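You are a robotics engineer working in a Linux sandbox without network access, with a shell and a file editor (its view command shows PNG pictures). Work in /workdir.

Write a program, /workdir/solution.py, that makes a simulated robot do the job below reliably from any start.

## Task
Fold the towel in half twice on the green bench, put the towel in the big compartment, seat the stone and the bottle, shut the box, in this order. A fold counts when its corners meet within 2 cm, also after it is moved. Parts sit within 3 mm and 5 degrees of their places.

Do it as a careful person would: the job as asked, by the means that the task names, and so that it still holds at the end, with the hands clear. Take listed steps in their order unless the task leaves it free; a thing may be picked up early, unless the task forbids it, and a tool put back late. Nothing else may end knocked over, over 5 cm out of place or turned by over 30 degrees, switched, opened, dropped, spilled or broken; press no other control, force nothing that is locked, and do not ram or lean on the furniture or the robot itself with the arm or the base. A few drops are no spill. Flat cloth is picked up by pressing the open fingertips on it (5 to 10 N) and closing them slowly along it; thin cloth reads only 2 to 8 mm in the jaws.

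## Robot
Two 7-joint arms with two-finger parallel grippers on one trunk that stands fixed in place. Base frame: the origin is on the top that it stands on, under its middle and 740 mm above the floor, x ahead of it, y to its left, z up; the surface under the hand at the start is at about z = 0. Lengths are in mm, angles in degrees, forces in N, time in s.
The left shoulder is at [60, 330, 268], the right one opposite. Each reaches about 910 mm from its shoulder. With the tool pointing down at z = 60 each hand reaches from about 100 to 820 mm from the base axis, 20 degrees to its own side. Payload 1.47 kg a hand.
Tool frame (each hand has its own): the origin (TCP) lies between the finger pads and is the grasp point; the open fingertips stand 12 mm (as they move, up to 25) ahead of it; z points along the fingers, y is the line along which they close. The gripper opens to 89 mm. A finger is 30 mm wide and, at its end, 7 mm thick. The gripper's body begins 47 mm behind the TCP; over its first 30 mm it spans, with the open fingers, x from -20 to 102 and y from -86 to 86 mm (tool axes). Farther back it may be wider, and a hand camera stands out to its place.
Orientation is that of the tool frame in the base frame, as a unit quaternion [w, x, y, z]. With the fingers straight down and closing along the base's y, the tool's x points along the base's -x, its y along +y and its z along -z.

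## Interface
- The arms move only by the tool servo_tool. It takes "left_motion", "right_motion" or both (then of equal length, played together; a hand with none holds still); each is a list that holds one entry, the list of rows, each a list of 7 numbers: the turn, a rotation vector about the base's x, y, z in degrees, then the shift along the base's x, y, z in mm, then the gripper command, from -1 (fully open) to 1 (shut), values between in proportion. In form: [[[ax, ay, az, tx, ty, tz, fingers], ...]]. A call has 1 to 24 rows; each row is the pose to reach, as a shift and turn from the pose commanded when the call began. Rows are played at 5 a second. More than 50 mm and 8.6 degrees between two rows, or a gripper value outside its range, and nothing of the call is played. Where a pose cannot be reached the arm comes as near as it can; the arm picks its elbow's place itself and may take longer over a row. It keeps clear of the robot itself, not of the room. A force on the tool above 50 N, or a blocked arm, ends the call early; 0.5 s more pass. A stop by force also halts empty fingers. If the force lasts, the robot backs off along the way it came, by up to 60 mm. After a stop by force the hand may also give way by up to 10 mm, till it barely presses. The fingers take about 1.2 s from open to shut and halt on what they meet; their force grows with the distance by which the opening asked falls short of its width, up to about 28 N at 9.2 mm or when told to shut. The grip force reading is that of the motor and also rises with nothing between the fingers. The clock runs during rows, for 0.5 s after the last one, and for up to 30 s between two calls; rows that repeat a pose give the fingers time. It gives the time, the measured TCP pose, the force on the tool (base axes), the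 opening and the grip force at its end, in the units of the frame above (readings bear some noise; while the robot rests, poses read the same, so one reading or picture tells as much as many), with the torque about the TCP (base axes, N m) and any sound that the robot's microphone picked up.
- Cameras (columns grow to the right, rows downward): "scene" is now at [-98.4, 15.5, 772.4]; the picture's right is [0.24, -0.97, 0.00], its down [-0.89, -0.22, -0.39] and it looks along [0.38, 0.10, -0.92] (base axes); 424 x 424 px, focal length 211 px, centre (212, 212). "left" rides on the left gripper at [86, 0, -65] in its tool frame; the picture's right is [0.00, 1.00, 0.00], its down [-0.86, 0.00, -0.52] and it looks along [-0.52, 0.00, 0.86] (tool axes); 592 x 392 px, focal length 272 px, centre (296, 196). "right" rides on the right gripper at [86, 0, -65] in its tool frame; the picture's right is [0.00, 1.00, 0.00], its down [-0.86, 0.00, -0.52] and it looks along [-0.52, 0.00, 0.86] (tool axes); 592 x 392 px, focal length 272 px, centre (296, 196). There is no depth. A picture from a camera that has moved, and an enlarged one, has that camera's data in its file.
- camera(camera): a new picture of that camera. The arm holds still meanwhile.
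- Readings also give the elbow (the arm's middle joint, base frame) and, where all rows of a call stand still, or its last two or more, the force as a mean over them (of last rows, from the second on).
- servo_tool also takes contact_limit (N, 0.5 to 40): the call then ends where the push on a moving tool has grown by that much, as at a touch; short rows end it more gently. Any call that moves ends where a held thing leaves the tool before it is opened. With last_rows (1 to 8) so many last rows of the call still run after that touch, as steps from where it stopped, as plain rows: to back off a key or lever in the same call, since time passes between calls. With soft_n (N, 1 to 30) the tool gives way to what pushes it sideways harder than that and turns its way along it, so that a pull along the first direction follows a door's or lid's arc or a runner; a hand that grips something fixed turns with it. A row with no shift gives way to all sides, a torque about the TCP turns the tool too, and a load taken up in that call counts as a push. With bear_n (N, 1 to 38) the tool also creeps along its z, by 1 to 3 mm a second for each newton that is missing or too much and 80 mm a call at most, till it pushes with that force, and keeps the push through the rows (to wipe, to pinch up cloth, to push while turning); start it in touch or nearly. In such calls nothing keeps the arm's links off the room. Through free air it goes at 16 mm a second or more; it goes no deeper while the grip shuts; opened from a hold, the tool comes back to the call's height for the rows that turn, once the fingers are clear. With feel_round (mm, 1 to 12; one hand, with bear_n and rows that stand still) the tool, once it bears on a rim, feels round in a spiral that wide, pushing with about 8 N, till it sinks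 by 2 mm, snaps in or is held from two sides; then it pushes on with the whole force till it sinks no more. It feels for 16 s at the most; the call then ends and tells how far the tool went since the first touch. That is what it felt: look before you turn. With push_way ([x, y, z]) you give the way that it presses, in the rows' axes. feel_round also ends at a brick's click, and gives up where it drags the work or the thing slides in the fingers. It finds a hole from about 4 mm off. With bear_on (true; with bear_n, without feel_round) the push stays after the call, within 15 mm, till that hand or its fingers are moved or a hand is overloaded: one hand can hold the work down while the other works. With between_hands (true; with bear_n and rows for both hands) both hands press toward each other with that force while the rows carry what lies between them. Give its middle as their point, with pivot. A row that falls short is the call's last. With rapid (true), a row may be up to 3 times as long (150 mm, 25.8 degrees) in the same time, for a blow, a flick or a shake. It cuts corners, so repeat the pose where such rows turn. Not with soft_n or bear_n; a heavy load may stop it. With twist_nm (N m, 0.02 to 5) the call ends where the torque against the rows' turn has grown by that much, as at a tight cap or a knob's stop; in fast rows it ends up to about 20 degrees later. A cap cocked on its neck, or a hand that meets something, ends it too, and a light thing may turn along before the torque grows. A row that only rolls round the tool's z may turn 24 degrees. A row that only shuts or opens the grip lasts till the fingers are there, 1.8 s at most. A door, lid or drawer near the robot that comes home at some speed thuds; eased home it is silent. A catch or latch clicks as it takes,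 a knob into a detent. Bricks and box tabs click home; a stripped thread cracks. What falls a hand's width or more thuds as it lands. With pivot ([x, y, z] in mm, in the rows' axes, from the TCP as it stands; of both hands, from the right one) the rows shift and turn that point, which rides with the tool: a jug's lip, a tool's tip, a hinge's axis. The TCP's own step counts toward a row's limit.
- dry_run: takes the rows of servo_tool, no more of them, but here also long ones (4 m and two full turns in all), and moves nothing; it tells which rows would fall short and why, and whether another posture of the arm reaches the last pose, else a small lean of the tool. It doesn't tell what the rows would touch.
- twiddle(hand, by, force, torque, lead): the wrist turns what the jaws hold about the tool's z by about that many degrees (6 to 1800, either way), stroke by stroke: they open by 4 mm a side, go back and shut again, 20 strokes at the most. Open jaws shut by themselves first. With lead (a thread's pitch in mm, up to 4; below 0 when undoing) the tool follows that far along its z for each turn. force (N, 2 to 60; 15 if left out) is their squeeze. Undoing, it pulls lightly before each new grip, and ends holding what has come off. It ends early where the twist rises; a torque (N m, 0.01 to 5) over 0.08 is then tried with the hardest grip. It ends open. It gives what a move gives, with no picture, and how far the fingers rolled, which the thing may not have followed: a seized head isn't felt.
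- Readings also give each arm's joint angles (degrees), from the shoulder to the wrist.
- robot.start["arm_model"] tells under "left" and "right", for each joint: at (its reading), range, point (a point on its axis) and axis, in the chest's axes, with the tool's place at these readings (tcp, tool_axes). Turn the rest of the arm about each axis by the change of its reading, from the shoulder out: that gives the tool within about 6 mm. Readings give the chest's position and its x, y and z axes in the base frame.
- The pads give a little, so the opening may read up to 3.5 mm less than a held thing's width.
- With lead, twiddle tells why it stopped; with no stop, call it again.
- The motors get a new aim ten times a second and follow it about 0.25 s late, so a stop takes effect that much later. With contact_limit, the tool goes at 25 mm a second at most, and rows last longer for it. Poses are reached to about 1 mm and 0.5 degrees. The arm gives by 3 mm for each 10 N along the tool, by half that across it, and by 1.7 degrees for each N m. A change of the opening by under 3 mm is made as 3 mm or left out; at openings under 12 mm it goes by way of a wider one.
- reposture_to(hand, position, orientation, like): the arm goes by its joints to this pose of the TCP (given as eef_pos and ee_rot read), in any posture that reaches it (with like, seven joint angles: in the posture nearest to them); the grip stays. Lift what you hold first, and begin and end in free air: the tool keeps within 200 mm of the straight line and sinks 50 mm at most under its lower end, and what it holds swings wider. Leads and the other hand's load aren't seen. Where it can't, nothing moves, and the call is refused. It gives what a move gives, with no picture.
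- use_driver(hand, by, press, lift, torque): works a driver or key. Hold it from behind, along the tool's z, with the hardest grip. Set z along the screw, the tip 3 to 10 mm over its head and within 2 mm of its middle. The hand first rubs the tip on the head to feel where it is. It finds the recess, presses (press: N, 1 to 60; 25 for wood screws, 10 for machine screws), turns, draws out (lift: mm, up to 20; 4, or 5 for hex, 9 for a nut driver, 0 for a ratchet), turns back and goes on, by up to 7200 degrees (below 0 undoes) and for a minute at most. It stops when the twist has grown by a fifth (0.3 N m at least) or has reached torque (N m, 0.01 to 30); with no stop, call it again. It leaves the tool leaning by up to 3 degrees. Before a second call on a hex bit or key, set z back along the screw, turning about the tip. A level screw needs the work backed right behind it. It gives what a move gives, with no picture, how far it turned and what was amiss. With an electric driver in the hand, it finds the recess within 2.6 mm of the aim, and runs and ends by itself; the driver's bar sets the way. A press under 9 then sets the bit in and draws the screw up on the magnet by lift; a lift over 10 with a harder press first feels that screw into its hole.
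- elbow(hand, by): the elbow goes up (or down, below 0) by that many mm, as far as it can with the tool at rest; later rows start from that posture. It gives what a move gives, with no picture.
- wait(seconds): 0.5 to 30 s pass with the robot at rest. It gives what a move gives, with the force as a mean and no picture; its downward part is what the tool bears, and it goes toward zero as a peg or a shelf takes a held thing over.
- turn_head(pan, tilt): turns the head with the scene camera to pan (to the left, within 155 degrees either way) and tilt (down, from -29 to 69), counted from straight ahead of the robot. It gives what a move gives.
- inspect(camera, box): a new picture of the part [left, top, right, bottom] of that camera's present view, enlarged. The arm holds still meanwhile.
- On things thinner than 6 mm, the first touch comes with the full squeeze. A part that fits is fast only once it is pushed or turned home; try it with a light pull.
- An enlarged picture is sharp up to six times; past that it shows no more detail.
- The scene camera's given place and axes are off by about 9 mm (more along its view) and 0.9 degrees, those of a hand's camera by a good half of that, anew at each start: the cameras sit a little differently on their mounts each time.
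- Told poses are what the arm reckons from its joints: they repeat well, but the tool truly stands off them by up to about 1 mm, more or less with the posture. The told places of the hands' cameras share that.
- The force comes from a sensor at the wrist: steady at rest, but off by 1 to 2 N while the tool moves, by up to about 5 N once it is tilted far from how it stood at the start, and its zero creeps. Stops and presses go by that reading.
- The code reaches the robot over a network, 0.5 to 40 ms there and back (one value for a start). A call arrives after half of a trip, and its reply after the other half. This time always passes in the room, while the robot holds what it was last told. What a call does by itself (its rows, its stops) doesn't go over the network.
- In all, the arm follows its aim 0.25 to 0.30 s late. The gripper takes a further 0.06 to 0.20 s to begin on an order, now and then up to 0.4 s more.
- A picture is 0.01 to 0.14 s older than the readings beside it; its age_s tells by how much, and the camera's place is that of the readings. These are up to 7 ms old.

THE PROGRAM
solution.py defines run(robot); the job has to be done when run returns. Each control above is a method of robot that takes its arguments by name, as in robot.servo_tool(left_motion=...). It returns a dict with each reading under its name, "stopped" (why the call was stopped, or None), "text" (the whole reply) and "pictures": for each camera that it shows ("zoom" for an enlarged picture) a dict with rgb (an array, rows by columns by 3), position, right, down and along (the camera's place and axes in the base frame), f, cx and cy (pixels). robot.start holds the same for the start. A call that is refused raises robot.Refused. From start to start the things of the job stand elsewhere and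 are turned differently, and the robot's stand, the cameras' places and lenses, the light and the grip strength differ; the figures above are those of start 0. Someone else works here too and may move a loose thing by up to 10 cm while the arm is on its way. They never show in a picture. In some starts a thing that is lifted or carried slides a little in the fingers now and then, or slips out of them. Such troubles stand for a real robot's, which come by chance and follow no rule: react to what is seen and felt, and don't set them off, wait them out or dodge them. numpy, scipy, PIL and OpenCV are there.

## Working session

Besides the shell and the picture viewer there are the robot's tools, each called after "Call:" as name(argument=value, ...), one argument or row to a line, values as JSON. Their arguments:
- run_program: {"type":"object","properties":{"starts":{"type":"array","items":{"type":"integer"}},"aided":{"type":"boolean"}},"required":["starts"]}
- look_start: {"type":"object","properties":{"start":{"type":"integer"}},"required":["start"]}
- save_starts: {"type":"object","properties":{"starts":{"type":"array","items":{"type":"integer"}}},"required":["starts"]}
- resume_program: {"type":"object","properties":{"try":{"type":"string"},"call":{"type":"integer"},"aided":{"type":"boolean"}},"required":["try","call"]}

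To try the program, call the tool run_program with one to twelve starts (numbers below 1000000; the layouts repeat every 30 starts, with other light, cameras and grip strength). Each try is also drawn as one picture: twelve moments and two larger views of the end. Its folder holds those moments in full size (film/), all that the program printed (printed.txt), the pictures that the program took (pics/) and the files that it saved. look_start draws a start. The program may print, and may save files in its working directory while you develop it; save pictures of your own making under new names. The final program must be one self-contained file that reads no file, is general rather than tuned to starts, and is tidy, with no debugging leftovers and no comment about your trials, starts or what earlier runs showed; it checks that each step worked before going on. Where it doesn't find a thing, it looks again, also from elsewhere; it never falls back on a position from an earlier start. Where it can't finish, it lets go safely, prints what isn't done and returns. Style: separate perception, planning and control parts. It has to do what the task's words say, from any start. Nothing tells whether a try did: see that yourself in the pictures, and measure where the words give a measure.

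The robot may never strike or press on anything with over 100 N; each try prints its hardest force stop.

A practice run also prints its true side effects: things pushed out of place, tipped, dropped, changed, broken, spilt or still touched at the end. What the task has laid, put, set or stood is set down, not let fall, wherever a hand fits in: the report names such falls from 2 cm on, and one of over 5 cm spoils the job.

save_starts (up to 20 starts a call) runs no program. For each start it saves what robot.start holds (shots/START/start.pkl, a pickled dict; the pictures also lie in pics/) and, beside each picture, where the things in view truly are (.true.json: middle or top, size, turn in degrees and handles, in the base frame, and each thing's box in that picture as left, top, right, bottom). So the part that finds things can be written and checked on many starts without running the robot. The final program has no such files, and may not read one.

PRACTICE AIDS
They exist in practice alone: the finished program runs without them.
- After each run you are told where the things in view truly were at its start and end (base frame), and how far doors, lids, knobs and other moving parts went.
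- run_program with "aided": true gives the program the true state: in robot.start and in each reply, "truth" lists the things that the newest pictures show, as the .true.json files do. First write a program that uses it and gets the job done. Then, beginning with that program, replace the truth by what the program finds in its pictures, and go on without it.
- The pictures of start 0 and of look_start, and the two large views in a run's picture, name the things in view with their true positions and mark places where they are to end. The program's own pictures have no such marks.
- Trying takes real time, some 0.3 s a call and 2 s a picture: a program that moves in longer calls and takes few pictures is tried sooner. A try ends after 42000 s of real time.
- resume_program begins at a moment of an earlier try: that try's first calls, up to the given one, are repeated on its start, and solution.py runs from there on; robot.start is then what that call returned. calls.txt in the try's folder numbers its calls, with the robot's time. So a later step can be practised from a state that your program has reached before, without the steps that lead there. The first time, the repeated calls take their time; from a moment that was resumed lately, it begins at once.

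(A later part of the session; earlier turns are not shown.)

Call:
run_program(
  starts=[0,2,3,4,5,6,7,8,10,12,15,16],
  aided=true,
)

```text
start 0: the program ran to its end; ended at 409 s after 270 calls; force stops 0; side effects: none; picture: runs/183_start0/film.png
truly, at the start (base frame, mm): towel middle [200.0, 112.0, 16.0], its own corners [[180.0, 106.0, 1.0], [164.0, 37.0, 12.0], [151.0, 84.0, 24.0], [236.0, 231.0, 1.0]], 26% lying open; green bench top [274.0, 112.0, 0.0], turned -90.0 degrees; big compartment top [255.0, -162.0, 6.0], turned -37.0 degrees; cleaning kit box middle [273.0, -138.0, 31.0], turned -37.0 degrees; oilstone middle [38.0, 120.0, 13.0], turned 157.0 degrees; dropper bottle middle [71.0, 542.0, 23.0], turned 163.0 degrees; kit box lid middle [284.0, 424.0, 20.0], turned -29.0 degrees
truly, at the end (base frame, mm): towel middle [216.0, -108.0, 25.0], its own corners [[186.0, -85.0, 1.0], [257.0, -252.0, 12.0], [262.0, -255.0, 11.0], [196.0, -71.0, 16.0]], 39% lying open; green bench top [274.0, 112.0, 0.0], turned -90.0 degrees; big compartment top [255.0, -162.0, 6.0], turned -37.0 degrees; cleaning kit box middle [273.0, -138.0, 31.0], turned -37.0 degrees; dropper bottle middle [71.0, 542.0, 23.0], turned 163.0 degrees; kit box lid middle [300.0, 593.0, 20.0], turned 91.0 degrees; red plug middle [93.0, -855.0, 7.0], turned 0.0 degrees
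!a posture was refused: it |halve|8|flip|16|stow|196|13|min

start 2: the program ran to its end; ended at 488 s after 315 calls; force stops 0; side effects: none; picture: runs/183_start2/film.png
truly, at the start (base frame, mm): towel middle [263.0, -210.0, 16.0], its own corners [[285.0, -199.0, 1.0], [306.0, -176.0, 23.0], [284.0, -136.0, 14.0], [218.0, -295.0, 1.0]], 28% lying open; green bench top [126.0, -187.0, 0.0], turned 89.0 degrees; big compartment top [328.0, 191.0, 6.0], turned 164.0 degrees; cleaning kit box middle [320.0, 162.0, 31.0], turned 164.0 degrees; oilstone middle [425.0, -170.0, 13.0], turned -143.0 degrees; dropper bottle middle [346.0, -352.0, 23.0], turned -98.0 degrees; kit box lid middle [41.0, -532.0, 20.0], turned 89.0 degrees
truly, at the end (base frame, mm): towel middle [334.0, 207.0, 11.0], its own corners [[366.0, 116.0, 15.0], [368.0, 117.0, 7.0], [375.0, 113.0, 8.0], [371.0, 108.0, 8.0]], 26% lying open; green bench top [126.0, -187.0, 0.0], turned 89.0 degrees; big compartment top [328.0, 191.0, 6.0], turned 164.0 degrees; cleaning kit box middle [320.0, 162.0, 31.0], turned 164.0 degrees; oilstone middle [328.0, -573.0, 13.0], turned -143.0 degrees; kit box lid middle [41.0, -532.0, 20.0], turned 89.0 degrees
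shift|!bottle is not in fingers|halve|7|flip|12|stow|12|15|min

start 3: the program ran to its end; ended at 405 s after 269 calls; force stops 0; side effects: none; picture: runs/183_start3/film.png
truly, at the start (base frame, mm): towel middle [317.0, -187.0, 16.0], its own corners [[339.0, -185.0, 1.0], [356.0, -121.0, 7.0], [337.0, -122.0, 7.0], [261.0, -284.0, 1.0]], 29% lying open; green bench top [196.0, -212.0, 0.0], turned 95.0 degrees; big compartment top [252.0, 51.0, 6.0], turned -15.0 degrees; cleaning kit box middle [260.0, 81.0, 31.0], turned -15.0 degrees; oilstone middle [355.0, -324.0, 13.0], turned -89.0 degrees; dropper bottle middle [453.0, -502.0, 23.0], turned -139.0 degrees; kit box lid middle [170.0, -620.0, 20.0], turned -135.0 degrees
truly, at the end (base frame, mm): towel middle [327.0, -8.0, 33.0], its own corners [[357.0, -16.0, 1.0], [228.0, 139.0, 12.0], [342.0, -49.0, 42.0], [426.0, -140.0, 3.0]], 37% lying open; green bench top [196.0, -212.0, 0.0], turned 95.0 degrees; big compartment top [252.0, 52.0, 6.0], turned -15.0 degrees; cleaning kit box middle [260.0, 81.0, 31.0], turned -15.0 degrees; oilstone middle [473.0, -638.0, 13.0], turned -89.0 degrees; dropper bottle middle [453.0, -502.0, 23.0], turned -139.0 degrees; kit box lid middle [170.0, -620.0, 20.0], turned -135.0 degrees
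shift|halve|6|flip|17|stow|342|13|min

start 4: the program ran to its end; ended at 428 s after 274 calls; force stops 0; side effects: none; picture: runs/183_start4/film.png
truly, at the start (base frame, mm): towel middle [258.0, -100.0, 17.0], its own corners [[274.0, -101.0, 1.0], [311.0, -44.0, 6.0], [302.0, -35.0, 6.0], [199.0, -192.0, 1.0]], 26% lying open; green bench top [172.0, -148.0, 0.0], turned 93.0 degrees; big compartment top [274.0, 177.0, 6.0], turned -132.0 degrees; cleaning kit box middle [297.0, 156.0, 31.0], turned -132.0 degrees; oilstone middle [435.0, -209.0, 13.0], turned 27.0 degrees; dropper bottle middle [230.0, -328.0, 23.0], turned -27.0 degrees; kit box lid middle [255.0, -597.0, 20.0], turned 80.0 degrees
truly, at the end (base frame, mm): towel middle [290.0, 171.0, 21.0], its own corners [[338.0, 197.0, 7.0], [180.0, 150.0, 7.0], [182.0, 159.0, 7.0], [217.0, 180.0, 7.0]], 21% lying open; green bench top [172.0, -148.0, 0.0], turned 93.0 degrees; big compartment top [274.0, 177.0, 6.0], turned -132.0 degrees; cleaning kit box middle [297.0, 156.0, 31.0], turned -132.0 degrees; oilstone middle [-29.0, -624.0, 13.0], turned -18.0 degrees; dropper bottle middle [-1.0, -518.0, 23.0], turned -27.0 degrees; kit box lid middle [255.0, -597.0, 20.0], turned 80.0 degrees
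!hem of T stands across fin|halve|5|flip|13|stow|165|14|min

start 5: the program ran to its end; ended at 489 s after 288 calls; force stops 0; side effects: none; picture: runs/183_start5/film.png
truly, at the start (base frame, mm): towel middle [252.0, 42.0, 18.0], its own corners [[270.0, 50.0, 1.0], [282.0, 113.0, 26.0], [289.0, 98.0, 42.0], [212.0, -70.0, 1.0]], 26% lying open; green bench top [150.0, 38.0, 0.0], turned 96.0 degrees; big compartment top [295.0, 355.0, 6.0], turned -2.0 degrees; cleaning kit box middle [296.0, 386.0, 31.0], turned -2.0 degrees; oilstone middle [411.0, -6.0, 13.0], turned 30.0 degrees; dropper bottle middle [412.0, -352.0, 23.0], turned 126.0 degrees; kit box lid middle [335.0, -181.0, 20.0], turned 96.0 degrees
truly, at the end (base frame, mm): towel middle [268.0, 330.0, 29.0], its own corners [[247.0, 394.0, 25.0], [233.0, 245.0, 1.0], [333.0, 429.0, 7.0], [360.0, 428.0, 7.0]], 29% lying open; green bench top [150.0, 38.0, 0.0], turned 96.0 degrees; big compartment top [295.0, 355.0, 6.0], turned -2.0 degrees; cleaning kit box middle [296.0, 386.0, 31.0], turned -2.0 degrees; oilstone middle [332.0, 584.0, 13.0], turned -14.0 degrees; dropper bottle middle [412.0, -352.0, 23.0], turned 126.0 degrees; kit box lid middle [263.0, -387.0, 20.0], turned -173.0 degrees
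!stone is not in fingers|halve|25|flip|110|stow|223|16|min

start 6: the program ran to its end; ended at 431 s after 287 calls; force stops 0; side effects: none; picture: runs/183_start6/film.png
truly, at the start (base frame, mm): towel middle [362.0, -228.0, 15.0], its own corners [[379.0, -208.0, 1.0], [401.0, -161.0, 12.0], [402.0, -211.0, 26.0], [313.0, -344.0, 1.0]], 28% lying open; green bench top [199.0, -209.0, 0.0], turned 96.0 degrees; big compartment top [193.0, 124.0, 6.0], turned -162.0 degrees; cleaning kit box middle [203.0, 95.0, 31.0], turned -162.0 degrees; oilstone middle [477.0, -340.0, 13.0], turned -31.0 degrees; dropper bottle middle [473.0, -469.0, 23.0], turned -20.0 degrees; kit box lid middle [307.0, -517.0, 20.0], turned 172.0 degrees
truly, at the end (base frame, mm): towel middle [191.0, 136.0, 13.0], its own corners [[282.0, 85.0, 12.0], [276.0, 83.0, 12.0], [276.0, 87.0, 7.0], [282.0, 90.0, 8.0]], 24% lying open; green bench top [199.0, -209.0, 0.0], turned 96.0 degrees; big compartment top [193.0, 124.0, 6.0], turned -162.0 degrees; cleaning kit box middle [203.0, 95.0, 31.0], turned -162.0 degrees; oilstone middle [25.0, -715.0, 13.0], turned 14.0 degrees; dropper bottle middle [490.0, -637.0, 23.0], turned -20.0 degrees; kit box lid middle [256.0, -635.0, 20.0], turned 97.0 degrees
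halve|7|flip|7|stow|10|14|min

start 7: the program ran to its end; ended at 420 s after 265 calls; force stops 0; side effects: none; picture: runs/183_start7/film.png
truly, at the start (base frame, mm): towel middle [245.0, 151.0, 14.0], its own corners [[224.0, 144.0, 1.0], [199.0, 108.0, 24.0], [198.0, 90.0, 19.0], [312.0, 257.0, 1.0]], 29% lying open; green bench top [304.0, 104.0, 0.0], turned -94.0 degrees; big compartment top [284.0, -271.0, 6.0], turned -39.0 degrees; cleaning kit box middle [303.0, -247.0, 31.0], turned -39.0 degrees; oilstone middle [70.0, 151.0, 13.0], turned 37.0 degrees; kit box lid middle [407.0, 464.0, 20.0], turned -141.0 degrees
truly, at the end (base frame, mm): towel middle [288.0, -277.0, 14.0], its own corners [[253.0, -183.0, 20.0], [279.0, -182.0, 7.0], [285.0, -182.0, 10.0], [270.0, -172.0, 8.0]], 27% lying open; green bench top [304.0, 104.0, 0.0], turned -94.0 degrees; big compartment top [284.0, -271.0, 6.0], turned -39.0 degrees; cleaning kit box middle [303.0, -247.0, 31.0], turned -39.0 degrees; oilstone middle [70.0, 151.0, 13.0], turned 37.0 degrees; kit box lid middle [514.0, 548.0, 20.0], turned 84.0 degrees
halve|7|flip|6|stow|34|15|min

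start 8: the program ran to its end; ended at 445 s after 287 calls; force stops 0; side effects: none; picture: runs/183_start8/film.png
truly, at the start (base frame, mm): towel middle [220.0, -145.0, 15.0], its own corners [[241.0, -145.0, 1.0], [281.0, -96.0, 4.0], [270.0, -136.0, 23.0], [138.0, -231.0, 1.0]], 28% lying open; green bench top [175.0, -183.0, 0.0], turned 95.0 degrees; big compartment top [188.0, 89.0, 6.0], turned 7.0 degrees; cleaning kit box middle [184.0, 120.0, 31.0], turned 7.0 degrees; oilstone middle [387.0, -29.0, 13.0], turned -171.0 degrees; dropper bottle middle [503.0, -595.0, 23.0], turned -45.0 degrees; kit box lid middle [301.0, -436.0, 20.0], turned 86.0 degrees
truly, at the end (base frame, mm): towel middle [208.0, 98.0, 21.0], its own corners [[125.0, 13.0, 7.0], [274.0, 148.0, 58.0], [170.0, -7.0, 7.0], [131.0, 20.0, 7.0]], 24% lying open; green bench top [175.0, -183.0, 0.0], turned 95.0 degrees; big compartment top [188.0, 89.0, 6.0], turned 7.0 degrees; cleaning kit box middle [184.0, 120.0, 31.0], turned 7.0 degrees; oilstone middle [-2.0, -658.0, 13.0], turned 9.0 degrees; kit box lid middle [271.0, -612.0, 20.0], turned 101.0 degrees
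!a posture was refused: it |shift|halve|10|flip|13|stow|207|14|min

start 10: the program ran to its end; ended at 408 s after 272 calls; force stops 0; side effects: none; picture: runs/183_start10/film.png
truly, at the start (base frame, mm): towel middle [313.0, -142.0, 18.0], its own corners [[331.0, -134.0, 1.0], [345.0, -89.0, 25.0], [344.0, -82.0, 29.0], [264.0, -241.0, 1.0]], 26% lying open; green bench top [162.0, -165.0, 0.0], turned 87.0 degrees; big compartment top [221.0, 153.0, 6.0], turned -110.0 degrees; cleaning kit box middle [250.0, 142.0, 31.0], turned -110.0 degrees; oilstone middle [295.0, -299.0, 13.0], turned -113.0 degrees; dropper bottle middle [298.0, -406.0, 23.0], turned -178.0 degrees; kit box lid middle [95.0, -567.0, 20.0], turned -38.0 degrees
truly, at the end (base frame, mm): towel middle [204.0, 145.0, 11.0], its own corners [[286.0, 198.0, 7.0], [296.0, 188.0, 11.0], [300.0, 186.0, 8.0], [297.0, 187.0, 7.0]], 26% lying open; green bench top [162.0, -165.0, 0.0], turned 87.0 degrees; big compartment top [221.0, 153.0, 6.0], turned -110.0 degrees; cleaning kit box middle [250.0, 142.0, 31.0], turned -110.0 degrees; kit box lid middle [95.0, -567.0, 20.0], turned -38.0 degrees
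halve|4|flip|16|stow|18|13|min

start 12: the program ran to its end; ended at 452 s after 290 calls; force stops 0; side effects: none; picture: runs/183_start12/film.png
truly, at the start (base frame, mm): towel middle [312.0, -173.0, 17.0], its own corners [[333.0, -167.0, 1.0], [371.0, -119.0, 12.0], [370.0, -162.0, 26.0], [246.0, -274.0, 1.0]], 27% lying open; green bench top [161.0, -174.0, 0.0], turned 87.0 degrees; big compartment top [312.0, 158.0, 6.0], turned -18.0 degrees; cleaning kit box middle [322.0, 188.0, 31.0], turned -18.0 degrees; oilstone middle [182.0, -347.0, 13.0], turned 22.0 degrees; dropper bottle middle [434.0, -297.0, 23.0], turned -116.0 degrees; kit box lid middle [151.0, -562.0, 20.0], turned -164.0 degrees
truly, at the end (base frame, mm): towel middle [309.0, 155.0, 10.0], its own corners [[347.0, 60.0, 10.0], [364.0, 76.0, 7.0], [363.0, 76.0, 11.0], [352.0, 53.0, 7.0]], 28% lying open; green bench top [161.0, -174.0, 0.0], turned 87.0 degrees; big compartment top [312.0, 158.0, 6.0], turned -18.0 degrees; cleaning kit box middle [322.0, 187.0, 31.0], turned -18.0 degrees; oilstone middle [182.0, -347.0, 13.0], turned 22.0 degrees; dropper bottle middle [-42.0, -644.0, 23.0], turned -161.0 degrees; kit box lid middle [151.0, -562.0, 20.0], turned -164.0 degrees
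shift|halve|4|flip|13|stow|26|14|min

start 15: the program ran to its end; ended at 396 s after 263 calls; force stops 0; side effects: none; picture: runs/183_start15/film.png
truly, at the start (base frame, mm): towel middle [230.0, -130.0, 16.0], its own corners [[249.0, -126.0, 1.0], [281.0, -99.0, 27.0], [282.0, -97.0, 27.0], [157.0, -223.0, 1.0]], 26% lying open; green bench top [156.0, -174.0, 0.0], turned 96.0 degrees; big compartment top [244.0, 143.0, 6.0], turned 128.0 degrees; cleaning kit box middle [220.0, 124.0, 31.0], turned 128.0 degrees; oilstone middle [446.0, -339.0, 13.0], turned -32.0 degrees; dropper bottle middle [192.0, -363.0, 23.0], turned 122.0 degrees; kit box lid middle [327.0, -545.0, 20.0], turned 85.0 degrees
truly, at the end (base frame, mm): towel middle [266.0, 114.0, 23.0], its own corners [[275.0, 225.0, 12.0], [345.0, 48.0, 1.0], [283.0, 233.0, 7.0], [260.0, 232.0, 8.0]], 30% lying open; green bench top [156.0, -174.0, 0.0], turned 96.0 degrees; big compartment top [244.0, 143.0, 6.0], turned 128.0 degrees; cleaning kit box middle [220.0, 124.0, 31.0], turned 128.0 degrees; oilstone middle [62.0, -608.0, 13.0], turned 13.0 degrees; dropper bottle middle [192.0, -363.0, 23.0], turned 122.0 degrees; kit box lid middle [327.0, -545.0, 20.0], turned 85.0 degrees
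shift|halve|4|flip|16|stow|203|13|min

start 16: the program ran to its end; ended at 495 s after 316 calls; force stops 0; side effects: none; picture: runs/183_start16/film.png
truly, at the start (base frame, mm): towel middle [292.0, -169.0, 16.0], its own corners [[313.0, -167.0, 1.0], [352.0, -137.0, 18.0], [347.0, -132.0, 24.0], [219.0, -271.0, 1.0]], 28% lying open; green bench top [201.0, -202.0, 0.0], turned 94.0 degrees; big compartment top [217.0, 79.0, 6.0], turned -149.0 degrees; cleaning kit box middle [233.0, 52.0, 31.0], turned -149.0 degrees; oilstone middle [459.0, -191.0, 13.0], turned -173.0 degrees; dropper bottle middle [413.0, -310.0, 23.0], turned 96.0 degrees; kit box lid middle [342.0, -531.0, 20.0], turned -152.0 degrees
truly, at the end (base frame, mm): towel middle [232.0, 80.0, 12.0], its own corners [[136.0, 104.0, 8.0], [144.0, 81.0, 17.0], [127.0, 89.0, 14.0], [126.0, 91.0, 7.0]], 26% lying open; green bench top [201.0, -202.0, 0.0], turned 94.0 degrees; big compartment top [217.0, 79.0, 6.0], turned -149.0 degrees; cleaning kit box middle [233.0, 52.0, 31.0], turned -149.0 degrees; oilstone middle [76.0, -662.0, 13.0], turned -127.0 degrees; dropper bottle middle [-32.0, -563.0, 23.0], turned 142.0 degrees; kit box lid middle [282.0, -610.0, 20.0], turned 103.0 degrees
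shift|halve|5|flip|16|stow|26|15|min
```

```bash
cd /workdir && python3 dev/fa.py 183; python3 dev/fl.py "TOWEL bitten|released|patted|spread" stow 183_start{2,6,7,10,12,16}; python3 dev/fs.py "released,spread,patted:-1" 183_start{2,6,7,10,12,16}
```

```text
183_0 w6.4 B(0,-2) rel 4,5,4 -9,-1,15 =17 wip 4,6,4 -8,-2,12 =16 =16
183_2 w6.4 B(0,0) rel -3,-2,5 -10,0,12 =15 wip -6,-3,3 -10,0,6 =12 =12
183_4 w6.8 B(5,-2) rel 8,4,4 -2,-3,5 =13 wip 8,4,4 -2,-3,5 =13 =13
183_6 w5.2 B(2,3) rel 4,2,5 -4,0,8 =9 wip 5,2,5 -2,-1,6 =7 =7
183_8 w6.8 B(3,0) rel -4,-2,10 -10,6,11 =15 wip -6,-3,7 -10,6,9 =13 =13
183_10 w6.1 B(2,-3) rel 14,6,5 4,-2,7 =16 wip 14,6,5 4,-1,6 =16 =16
183_12 w6.8 B(-1,0) rel -2,-2,7 -10,6,9 =14 wip -4,-2,4 -10,4,7 =13 =13
183_16 w6.0 B(2,-4) rel 8,4,8 -7,1,9 =16 wip 8,4,6 -8,0,6 =16 =16
183_3 w6.7 B(3,-6) rel 10,4,6 -6,-1,10 =17 wip 10,4,6 -6,-2,8 =17 =17
183_5 w5.5 B(-15,-27) rel 4,-6,12 -98,14,18 =106 wip 13,-12,1 -93,14,10 =110 =110
183_7 w7.2 B(3,3) rel 0,-4,6 0,0,8 =7 wip 2,-4,5 -2,0,7 =6 =6
183_15 w6.8 B(0,3) rel -10,-2,4 -15,0,6 =16 wip -8,-2,3 -15,0,6 =16 =16
183_2 bitten [[0,12,28],[0,10,1],[-1,16,11],[0,15,11]] 27 | released [[-85,11,31],[-77,2,7],[-87,4,15],[-89,4,17]] 27 | patted [[-86,13,13],[-80,9,7],[-89,4,8],[-92,9,8]] 12 | spread [[-85,3,15],[-85,1,7],[-92,-4,8],[-94,3,8]] 12 | patted [[-84,4,15],[-85,1,7],[-91,-3,8],[-94,3,8]] 12
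183_6 bitten [[-2,16,25],[2,10,28],[1,14,15],[-2,14,11]] 18 | released [[-93,-3,19],[-88,5,21],[-87,1,11],[-89,-2,10]] 13 | spread [[-97,-6,13],[-92,-2,13],[-90,-5,7],[-94,-11,8]] 10 | patted [[-97,-5,12],[-93,-1,12],[-91,-4,7],[-95,-10,8]] 10
183_7 bitten [[-2,1,38],[-1,13,1],[2,13,17],[0,19,19]] 39 | released [[-89,0,32],[-81,-5,7],[-85,7,11],[-92,-4,10]] 27 | patted [[-94,-6,18],[-86,-1,7],[-87,12,9],[-97,-3,7]] 21 | spread [[-91,-20,19],[-88,6,7],[-89,12,11],[-99,-2,9]] 33 | patted [[-91,-20,20],[-89,6,7],[-89,12,10],[-100,-2,8]] 34
183_10 bitten [[2,7,1],[1,5,30],[2,6,19],[-1,2,24]] 29 | released [[-76,-12,7],[-78,-7,34],[-80,-2,25],[-78,2,19]] 28 | spread [[-79,-12,7],[-83,0,11],[-86,4,8],[-84,2,7]] 18 | patted [[-78,-13,7],[-83,0,11],[-86,4,8],[-84,2,7]] 18
183_12 bitten [[2,1,37],[-1,12,3],[-2,15,30],[-1,9,36]] 36 | released [[-97,12,9],[-88,-11,7],[-90,-10,20],[-105,1,7]] 25 | patted [[-101,19,10],[-94,-11,7],[-93,-9,12],[-111,12,7]] 31 | spread [[-102,11,10],[-95,-11,7],[-95,-10,11],[-111,11,7]] 27 | patted [[-103,11,10],[-96,-11,7],[-96,-10,11],[-112,10,7]] 26
183_16 bitten [[0,14,2],[2,-4,28],[2,7,30],[0,9,21]] 32 | released [[-82,1,9],[-67,-22,35],[-87,-13,25],[-85,-11,7]] 38 | spread [[-82,5,8],[-70,-16,17],[-88,-12,15],[-89,-9,7]] 26 | patted [[-83,5,8],[-70,-16,17],[-88,-12,14],[-90,-10,7]] 26
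```

View /workdir/dev/m.png

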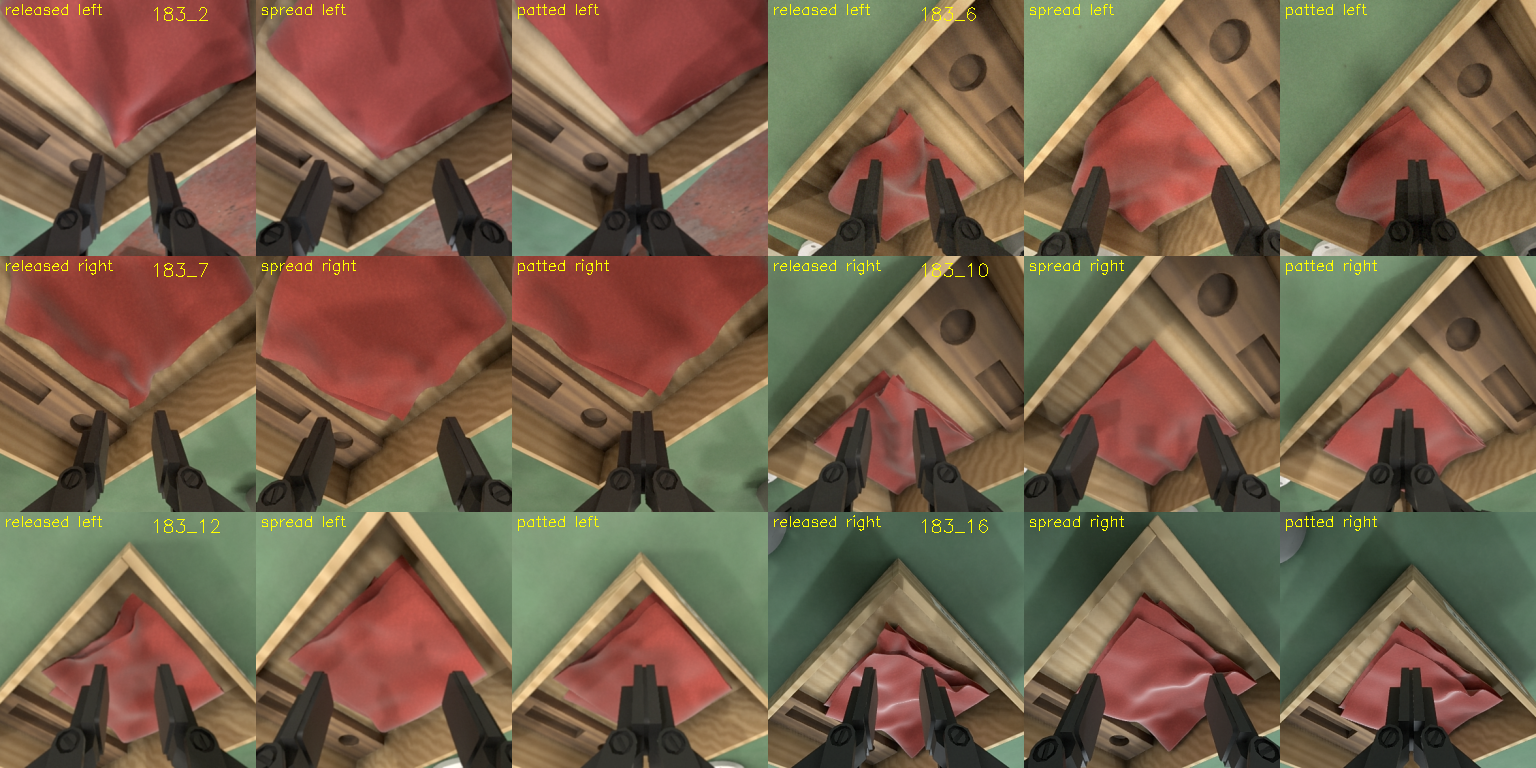

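```bash
cd /workdir && sed -i 's/"flip": Rub(55.0, 0.0, 0.35, 2.0, 8.0)/"flip": Rub(55.0, 0.0, 0.6, 2.0, 8.0)/; s/FLIP_AIM = (8.0, 7.0)/FLIP_AIM = (7.0, 5.0)/; s/Rub(14.0, 88.0, 0.5, 6.0, 4.0)/Rub(14.0, 88.0, 0.5, 5.0, 4.0)/' src/g_strokes.py && cat > dev/e69.py <<'E'
CC = START in (0, 3, 4, 6, 8, 15)
if CC:
    _sh = stowing_hold
    def stowing_hold(tips): return _sh(placed(tips, 208.0, 0.0, 180.0))
    _fh = folded_holds
    def folded_holds(towel, stroke, station):
        h = _fh(towel, stroke, station)
        if h and stroke.kind == 'flip': return [_sh(towel.square_corner(placed(placed(h[0].bites[0], 0., 0., -90.), -TIPS_DEPTH)))]
        return h
_way = Stroke.way.fget
Stroke.way = property(lambda s: _way(s)[:-2] + ((-30., 70.), (-72., 46.)) if s.kind == 'stow' and not CC else _way(s))
def _stow(self, course):
    st = course.station
    tw("carried", self.state[0]); peek2("carried", self)
    self._glide(course.lay, 16.0, settle=1)
    self._check_grip()
    self.eyes.look(self.hands[0]); tw("laid", st)
    OPEN = Rub(0.0, 70.0, 0.0, 0.0, 6.0)
    def up(tag):
        self._glide([self._at_height(80.0)], 15.0); peek2(tag, self); tw(tag, st)
    def down(along, rub):
        fr = np.array(STOW.frames(st, along)); self._glide([rub.state(fr, 0., 80.)], 20.); self._play([self.state], [rub.first])
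        self._glide([rub.state(fr, rub.first, 45.)], 20.); self._glide([rub.state(fr, rub.first, 10.)], 6., contact_limit=6.); return fr
    def pat():
        fr = down(-75., PAT); self._play([PAT.state(fr, 0., 10.)] * 5, bear_n=6.); up("patted")
    def spread():
        fr = down(-45., OPEN); self._play([OPEN.state(fr, o, 10.) for o in OPEN.openings], OPEN.openings, bear_n=6.); up("spread")
    self._play([self.state], [44.0]); up("released")
    for f in ((spread,) if CC else (pat, spread)): f()
    return STOW, st
Folder._stow = _stow
E
sh dev/b.sh dev/cloth.py dev/nop.py dev/var.py dev/e69.py; python3 dev/chk.py; grep -E "TROUBLE|STOP|COURSE|TEXT|resting|SPAN|ran |clamp|halved|down|PEEK" runs/183_start5/log.txt | cut -c1-200 | uniq -f2 | head -30
```

```text
[65 119s] TROUBLE the stone is not in the fingers
[108 193s] COURSE Stroke(kind='pinch', offsets=(-3.0,), width=0.0, length=300.0) (Jaw(hand='right', side=-1, lean=0.0),) 3.6 [[182.0, -31.0, 129.0]] [440. -66. 180.]
[130 240s] PEEK offer 3 [-5.9  7.2 27.6]
[132 242s] PEEK around 3 [-6.4  5.1 27.7]
[134 255s] clamp left 2.9
[141 268s] PEEK offer 3 [-4.7  5.9 27.9]
[143 270s] PEEK around 3 [-4.7  5.9 28. ]
[145 274s] clamp left 1.9
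[153 293s] PEEK hang 3 [ -7.   -0.  -16.9]
[172 329s] ran -11:16(0.81 54 28) -8:15 -6:15 -4:15 -2:14 -1:15 1:15 3:17
[173 330s] clamp right 1.9
[174 330s] PEEK ran 2 [-14.5   0.2 -17.2]
[178 337s] SPAN 259.5 [0.2 0.4 1.2]
[188 347s] resting [(array([ -0.9, 123.2]), 75, np.float64(0.29)), (array([  48.6, -176.5]), 104, np.float64(0.22))]
[188 347s] TOWEL resting top 131 [[14,-177,1],[-1,123,1],[154,146,128],[149,-148,129]] 202 374
[191 349s] resting [(array([  1.2, 151.6]), 91, np.float64(0.99)), (array([ -37.6, -147.5]), 88, np.float64(0.93))]
[191 349s] TOWEL resting top 112 [[-34,-147,1],[0,152,1],[104,146,108],[97,-148,110]] 171 341
[195 353s] TOWEL down top 27 [[-8,-152,1],[-9,147,1],[15,146,23],[13,-148,24]] 33 300
[200 359s] TOWEL halved top 16 [[-5,-154,1],[-31,143,1],[-50,126,1],[5,-162,9]] 25 307
[215 377s] COURSE Stroke(kind='flip', offsets=(-75.0,), width=150.0, length=np.float64(310.010599873654)) (Jaw(hand='right', side=1, lean=0.0),) 7.63 [[358.0, 107.0, -79.0]] [430.3 127.4 -78.7]
[257 429s] COURSE Stroke(kind='stow', offsets=(0.0,), width=150.0, length=300.0) (Jaw(hand='left', side=-1, lean=0.0),) 5.36 [[458.0, -152.0, -119.0]] [ 295.2  354.5 -136.6]
```

Call:
run_program(
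  starts=[0,2,3,4,6,7,8,10,12,15,16,18],
  aided=true,
)

```text
start 0: the program ran to its end; ended at 376 s after 251 calls; force stops 0; side effects: none; picture: runs/184_start0/film.png
truly, at the start (base frame, mm): towel middle [200.0, 112.0, 16.0], its own corners [[180.0, 106.0, 1.0], [164.0, 37.0, 12.0], [151.0, 84.0, 24.0], [236.0, 231.0, 1.0]], 26% lying open; green bench top [274.0, 112.0, 0.0], turned -90.0 degrees; big compartment top [255.0, -162.0, 6.0], turned -37.0 degrees; cleaning kit box middle [273.0, -138.0, 31.0], turned -37.0 degrees; oilstone middle [38.0, 120.0, 13.0], turned 157.0 degrees; dropper bottle middle [71.0, 542.0, 23.0], turned 163.0 degrees; kit box lid middle [284.0, 424.0, 20.0], turned -29.0 degrees
truly, at the end (base frame, mm): towel middle [241.0, -167.0, 12.0], its own corners [[149.0, -161.0, 14.0], [136.0, -164.0, 17.0], [152.0, -142.0, 26.0], [145.0, -151.0, 26.0]], 26% lying open; green bench top [274.0, 112.0, 0.0], turned -90.0 degrees; big compartment top [255.0, -162.0, 6.0], turned -37.0 degrees; cleaning kit box middle [273.0, -137.0, 31.0], turned -37.0 degrees; oilstone middle [498.0, 574.0, 13.0], turned -24.0 degrees; kit box lid middle [284.0, 424.0, 20.0], turned -29.0 degrees
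!a posture was refused: it |halve|9|flip|12|stow|29|12|min

start 2: the program ran to its end; ended at 453 s after 291 calls; force stops 0; side effects: none; picture: runs/184_start2/film.png
truly, at the start (base frame, mm): towel middle [263.0, -210.0, 16.0], its own corners [[285.0, -199.0, 1.0], [306.0, -176.0, 23.0], [284.0, -136.0, 14.0], [218.0, -295.0, 1.0]], 28% lying open; green bench top [126.0, -187.0, 0.0], turned 89.0 degrees; big compartment top [328.0, 191.0, 6.0], turned 164.0 degrees; cleaning kit box middle [320.0, 162.0, 31.0], turned 164.0 degrees; oilstone middle [425.0, -170.0, 13.0], turned -143.0 degrees; dropper bottle middle [346.0, -352.0, 23.0], turned -98.0 degrees; kit box lid middle [41.0, -532.0, 20.0], turned 89.0 degrees
truly, at the end (base frame, mm): towel middle [327.0, 193.0, 11.0], its own corners [[422.0, 216.0, 12.0], [412.0, 201.0, 7.0], [425.0, 219.0, 8.0], [428.0, 213.0, 7.0]], 26% lying open; green bench top [126.0, -187.0, 0.0], turned 89.0 degrees; big compartment top [328.0, 191.0, 6.0], turned 164.0 degrees; cleaning kit box middle [320.0, 162.0, 31.0], turned 164.0 degrees; oilstone middle [294.0, -607.0, 13.0], turned 37.0 degrees; kit box lid middle [41.0, -532.0, 20.0], turned 89.0 degrees
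shift|halve|6|flip|16|stow|22|13|min

start 3: the program ran to its end; ended at 807 s after 511 calls; force stops 1, the hardest at 50 N; side effects: none; picture: runs/184_start3/film.png
truly, at the start (base frame, mm): towel middle [317.0, -187.0, 16.0], its own corners [[339.0, -185.0, 1.0], [356.0, -121.0, 7.0], [337.0, -122.0, 7.0], [261.0, -284.0, 1.0]], 29% lying open; green bench top [196.0, -212.0, 0.0], turned 95.0 degrees; big compartment top [252.0, 51.0, 6.0], turned -15.0 degrees; cleaning kit box middle [260.0, 81.0, 31.0], turned -15.0 degrees; oilstone middle [355.0, -324.0, 13.0], turned -89.0 degrees; dropper bottle middle [453.0, -502.0, 23.0], turned -139.0 degrees; kit box lid middle [170.0, -620.0, 20.0], turned -135.0 degrees
truly, at the end (base frame, mm): towel middle [369.0, -339.0, 24.0], its own corners [[407.0, -337.0, 59.0], [444.0, -281.0, 32.0], [295.0, -259.0, 1.0], [305.0, -255.0, 10.0]], 25% lying open; green bench top [196.0, -212.0, 0.0], turned 95.0 degrees; big compartment top [471.0, -222.0, 6.0], turned -91.0 degrees; cleaning kit box middle [502.0, -223.0, 31.0], turned -91.0 degrees; oilstone middle [439.0, -642.0, 13.0], turned 91.0 degrees; dropper bottle middle [-26.0, -713.0, 23.0], turned -2.0 degrees; kit box lid middle [170.0, -620.0, 20.0], turned -135.0 degrees
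shift|halve|5|flip|10|!stopped in row 6 (left han|!bottle is not in fingers|!fingers met something unde|!fingers met something unde|!T is not where it was|!fingers met something unde|spread|spread|154|21|min

start 4: the program ran to its end; ended at 469 s after 298 calls; force stops 0; side effects: none; picture: runs/184_start4/film.png
truly, at the start (base frame, mm): towel middle [258.0, -100.0, 17.0], its own corners [[274.0, -101.0, 1.0], [311.0, -44.0, 6.0], [302.0, -35.0, 6.0], [199.0, -192.0, 1.0]], 26% lying open; green bench top [172.0, -148.0, 0.0], turned 93.0 degrees; big compartment top [274.0, 177.0, 6.0], turned -132.0 degrees; cleaning kit box middle [297.0, 156.0, 31.0], turned -132.0 degrees; oilstone middle [435.0, -209.0, 13.0], turned 27.0 degrees; dropper bottle middle [230.0, -328.0, 23.0], turned -27.0 degrees; kit box lid middle [255.0, -597.0, 20.0], turned 80.0 degrees
truly, at the end (base frame, mm): towel middle [263.0, 188.0, 12.0], its own corners [[174.0, 174.0, 11.0], [174.0, 207.0, 36.0], [162.0, 153.0, 7.0], [165.0, 157.0, 9.0]], 28% lying open; green bench top [172.0, -148.0, 0.0], turned 93.0 degrees; big compartment top [274.0, 177.0, 6.0], turned -132.0 degrees; cleaning kit box middle [297.0, 156.0, 31.0], turned -132.0 degrees; oilstone middle [-21.0, -588.0, 13.0], turned 117.0 degrees; dropper bottle middle [-47.0, -693.0, 23.0], turned -72.0 degrees; kit box lid middle [255.0, -597.0, 20.0], turned 80.0 degrees
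!hem of T stands across fin|halve|4|shift|flip|14|stow|62|14|min

start 6: the program ran to its end; ended at 435 s after 296 calls; force stops 0; side effects: none; picture: runs/184_start6/film.png
truly, at the start (base frame, mm): towel middle [362.0, -228.0, 15.0], its own corners [[379.0, -208.0, 1.0], [401.0, -161.0, 12.0], [402.0, -211.0, 26.0], [313.0, -344.0, 1.0]], 28% lying open; green bench top [199.0, -209.0, 0.0], turned 96.0 degrees; big compartment top [193.0, 124.0, 6.0], turned -162.0 degrees; cleaning kit box middle [203.0, 95.0, 31.0], turned -162.0 degrees; oilstone middle [477.0, -340.0, 13.0], turned -31.0 degrees; dropper bottle middle [473.0, -469.0, 23.0], turned -20.0 degrees; kit box lid middle [307.0, -517.0, 20.0], turned 172.0 degrees
truly, at the end (base frame, mm): towel middle [183.0, 143.0, 13.0], its own corners [[199.0, 223.0, 45.0], [213.0, 226.0, 32.0], [222.0, 232.0, 30.0], [208.0, 228.0, 37.0]], 26% lying open; green bench top [199.0, -209.0, 0.0], turned 96.0 degrees; big compartment top [193.0, 124.0, 6.0], turned -162.0 degrees; cleaning kit box middle [203.0, 94.0, 31.0], turned -162.0 degrees; oilstone middle [95.0, -709.0, 13.0], turned 14.0 degrees; dropper bottle middle [493.0, -637.0, 23.0], turned -20.0 degrees; kit box lid middle [296.0, -613.0, 20.0], turned 97.0 degrees
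halve|3|flip|14|stow|29|14|min

start 7: the program ran to its end; ended at 406 s after 260 calls; force stops 0; side effects: none; picture: runs/184_start7/film.png
truly, at the start (base frame, mm): towel middle [245.0, 151.0, 14.0], its own corners [[224.0, 144.0, 1.0], [199.0, 108.0, 24.0], [198.0, 90.0, 19.0], [312.0, 257.0, 1.0]], 29% lying open; green bench top [304.0, 104.0, 0.0], turned -94.0 degrees; big compartment top [284.0, -271.0, 6.0], turned -39.0 degrees; cleaning kit box middle [303.0, -247.0, 31.0], turned -39.0 degrees; oilstone middle [70.0, 151.0, 13.0], turned 37.0 degrees; kit box lid middle [407.0, 464.0, 20.0], turned -141.0 degrees
truly, at the end (base frame, mm): towel middle [270.0, -266.0, 12.0], its own corners [[239.0, -177.0, 7.0], [289.0, -172.0, 7.0], [274.0, -176.0, 9.0], [258.0, -161.0, 7.0]], 27% lying open; green bench top [304.0, 104.0, 0.0], turned -94.0 degrees; big compartment top [284.0, -271.0, 6.0], turned -39.0 degrees; cleaning kit box middle [303.0, -247.0, 31.0], turned -39.0 degrees; oilstone middle [70.0, 151.0, 13.0], turned 37.0 degrees; kit box lid middle [514.0, 551.0, 20.0], turned 85.0 degrees
halve|11|flip|10|stow|50|13|min

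start 8: the program ran to its end; ended at 460 s after 289 calls; force stops 0; side effects: none; picture: runs/184_start8/film.png
truly, at the start (base frame, mm): towel middle [220.0, -145.0, 15.0], its own corners [[241.0, -145.0, 1.0], [281.0, -96.0, 4.0], [270.0, -136.0, 23.0], [138.0, -231.0, 1.0]], 28% lying open; green bench top [175.0, -183.0, 0.0], turned 95.0 degrees; big compartment top [188.0, 89.0, 6.0], turned 7.0 degrees; cleaning kit box middle [184.0, 120.0, 31.0], turned 7.0 degrees; oilstone middle [387.0, -29.0, 13.0], turned -171.0 degrees; dropper bottle middle [503.0, -595.0, 23.0], turned -45.0 degrees; kit box lid middle [301.0, -436.0, 20.0], turned 86.0 degrees
truly, at the end (base frame, mm): towel middle [165.0, 89.0, 12.0], its own corners [[110.0, 17.0, 17.0], [100.0, 23.0, 34.0], [107.0, 1.0, 11.0], [108.0, 7.0, 16.0]], 26% lying open; green bench top [175.0, -183.0, 0.0], turned 95.0 degrees; big compartment top [188.0, 90.0, 6.0], turned 7.0 degrees; cleaning kit box middle [184.0, 120.0, 31.0], turned 7.0 degrees; oilstone middle [54.0, -582.0, 13.0], turned -126.0 degrees; dropper bottle middle [503.0, -595.0, 23.0], turned -45.0 degrees; kit box lid middle [305.0, -607.0, 20.0], turned 100.0 degrees
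!a posture was refused: it |shift|halve|10|flip|14|stow|33|14|min

start 10: the program ran to its end; ended at 409 s after 273 calls; force stops 0; side effects: none; picture: runs/184_start10/film.png
truly, at the start (base frame, mm): towel middle [313.0, -142.0, 18.0], its own corners [[331.0, -134.0, 1.0], [345.0, -89.0, 25.0], [344.0, -82.0, 29.0], [264.0, -241.0, 1.0]], 26% lying open; green bench top [162.0, -165.0, 0.0], turned 87.0 degrees; big compartment top [221.0, 153.0, 6.0], turned -110.0 degrees; cleaning kit box middle [250.0, 142.0, 31.0], turned -110.0 degrees; oilstone middle [295.0, -299.0, 13.0], turned -113.0 degrees; dropper bottle middle [298.0, -406.0, 23.0], turned -178.0 degrees; kit box lid middle [95.0, -567.0, 20.0], turned -38.0 degrees
truly, at the end (base frame, mm): towel middle [227.0, 154.0, 10.0], its own corners [[137.0, 118.0, 9.0], [143.0, 98.0, 10.0], [138.0, 100.0, 10.0], [135.0, 107.0, 8.0]], 27% lying open; green bench top [162.0, -165.0, 0.0], turned 87.0 degrees; big compartment top [221.0, 153.0, 6.0], turned -110.0 degrees; cleaning kit box middle [250.0, 142.0, 31.0], turned -110.0 degrees; dropper bottle middle [398.0, -505.0, 23.0], turned -88.0 degrees; kit box lid middle [95.0, -567.0, 20.0], turned -38.0 degrees
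halve|9|flip|17|stow|21|12|min

start 12: the program ran to its end; ended at 441 s after 283 calls; force stops 0; side effects: none; picture: runs/184_start12/film.png
truly, at the start (base frame, mm): towel middle [312.0, -173.0, 17.0], its own corners [[333.0, -167.0, 1.0], [371.0, -119.0, 12.0], [370.0, -162.0, 26.0], [246.0, -274.0, 1.0]], 27% lying open; green bench top [161.0, -174.0, 0.0], turned 87.0 degrees; big compartment top [312.0, 158.0, 6.0], turned -18.0 degrees; cleaning kit box middle [322.0, 188.0, 31.0], turned -18.0 degrees; oilstone middle [182.0, -347.0, 13.0], turned 22.0 degrees; dropper bottle middle [434.0, -297.0, 23.0], turned -116.0 degrees; kit box lid middle [151.0, -562.0, 20.0], turned -164.0 degrees
truly, at the end (base frame, mm): towel middle [329.0, 172.0, 16.0], its own corners [[389.0, 94.0, 27.0], [393.0, 104.0, 7.0], [391.0, 97.0, 9.0], [391.0, 97.0, 12.0]], 20% lying open; green bench top [161.0, -174.0, 0.0], turned 87.0 degrees; big compartment top [312.0, 158.0, 6.0], turned -18.0 degrees; cleaning kit box middle [322.0, 188.0, 31.0], turned -18.0 degrees; oilstone middle [182.0, -347.0, 13.0], turned 22.0 degrees; dropper bottle middle [-110.0, -608.0, 23.0], turned -153.0 degrees; kit box lid middle [151.0, -562.0, 20.0], turned -164.0 degrees
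shift|halve|4|flip|14|stow|23|13|min

start 15: the program ran to its end; ended at 446 s after 293 calls; force stops 0; side effects: none; picture: runs/184_start15/film.png
truly, at the start (base frame, mm): towel middle [230.0, -130.0, 16.0], its own corners [[249.0, -126.0, 1.0], [281.0, -99.0, 27.0], [282.0, -97.0, 27.0], [157.0, -223.0, 1.0]], 26% lying open; green bench top [156.0, -174.0, 0.0], turned 96.0 degrees; big compartment top [244.0, 143.0, 6.0], turned 128.0 degrees; cleaning kit box middle [220.0, 124.0, 31.0], turned 128.0 degrees; oilstone middle [446.0, -339.0, 13.0], turned -32.0 degrees; dropper bottle middle [192.0, -363.0, 23.0], turned 122.0 degrees; kit box lid middle [327.0, -545.0, 20.0], turned 85.0 degrees
truly, at the end (base frame, mm): towel middle [269.0, 152.0, 11.0], its own corners [[288.0, 237.0, 30.0], [276.0, 256.0, 20.0], [273.0, 256.0, 19.0], [286.0, 244.0, 34.0]], 26% lying open; green bench top [156.0, -174.0, 0.0], turned 96.0 degrees; big compartment top [245.0, 142.0, 6.0], turned 128.0 degrees; cleaning kit box middle [221.0, 123.0, 31.0], turned 128.0 degrees; oilstone middle [28.0, -646.0, 13.0], turned 13.0 degrees; dropper bottle middle [-52.0, -551.0, 23.0], turned 122.0 degrees; kit box lid middle [327.0, -545.0, 20.0], turned 85.0 degrees
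shift|halve|3|flip|14|stow|27|13|min

start 16: the program ran to its end; ended at 471 s after 302 calls; force stops 0; side effects: none; picture: runs/184_start16/film.png
truly, at the start (base frame, mm): towel middle [292.0, -169.0, 16.0], its own corners [[313.0, -167.0, 1.0], [352.0, -137.0, 18.0], [347.0, -132.0, 24.0], [219.0, -271.0, 1.0]], 28% lying open; green bench top [201.0, -202.0, 0.0], turned 94.0 degrees; big compartment top [217.0, 79.0, 6.0], turned -149.0 degrees; cleaning kit box middle [233.0, 52.0, 31.0], turned -149.0 degrees; oilstone middle [459.0, -191.0, 13.0], turned -173.0 degrees; dropper bottle middle [413.0, -310.0, 23.0], turned 96.0 degrees; kit box lid middle [342.0, -531.0, 20.0], turned -152.0 degrees
truly, at the end (base frame, mm): towel middle [210.0, 68.0, 12.0], its own corners [[137.0, 66.0, 12.0], [108.0, 99.0, 7.0], [113.0, 81.0, 16.0], [112.0, 83.0, 12.0]], 26% lying open; green bench top [201.0, -202.0, 0.0], turned 94.0 degrees; big compartment top [217.0, 79.0, 6.0], turned -149.0 degrees; cleaning kit box middle [233.0, 52.0, 31.0], turned -149.0 degrees; kit box lid middle [360.0, -606.0, 20.0], turned 103.0 degrees
!hem of T stands across fin|!hem of T stands across fin|halve|5|flip|16|stow|44|14|min

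start 18: the program ran to its end; ended at 621 s after 381 calls; force stops 0; side effects: none; picture: runs/184_start18/film.png
truly, at the start (base frame, mm): towel middle [288.0, -200.0, 16.0], its own corners [[313.0, -198.0, 1.0], [343.0, -189.0, 24.0], [335.0, -154.0, 21.0], [227.0, -262.0, 1.0]], 25% lying open; green bench top [186.0, -147.0, 0.0], turned 95.0 degrees; big compartment top [186.0, 105.0, 6.0], turned -83.0 degrees; cleaning kit box middle [217.0, 109.0, 31.0], turned -83.0 degrees; oilstone middle [432.0, -174.0, 13.0], turned -177.0 degrees; dropper bottle middle [425.0, -412.0, 23.0], turned -4.0 degrees; kit box lid middle [289.0, -551.0, 20.0], turned -171.0 degrees
truly, at the end (base frame, mm): towel middle [401.0, -141.0, 6.0], its own corners [[486.0, -64.0, 3.0], [452.0, -54.0, 16.0], [505.0, -237.0, 1.0], [493.0, -69.0, 1.0]], 36% lying open; green bench top [186.0, -147.0, 0.0], turned 95.0 degrees; big compartment top [186.0, 105.0, 6.0], turned -83.0 degrees; cleaning kit box middle [217.0, 109.0, 31.0], turned -83.0 degrees; dropper bottle middle [478.0, -546.0, 23.0], turned 131.0 degrees; kit box lid middle [289.0, -551.0, 20.0], turned -171.0 degrees
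spread|spread|shift|!corner of T was not caught|spread|halve|15|flip|191|191|20|min
```

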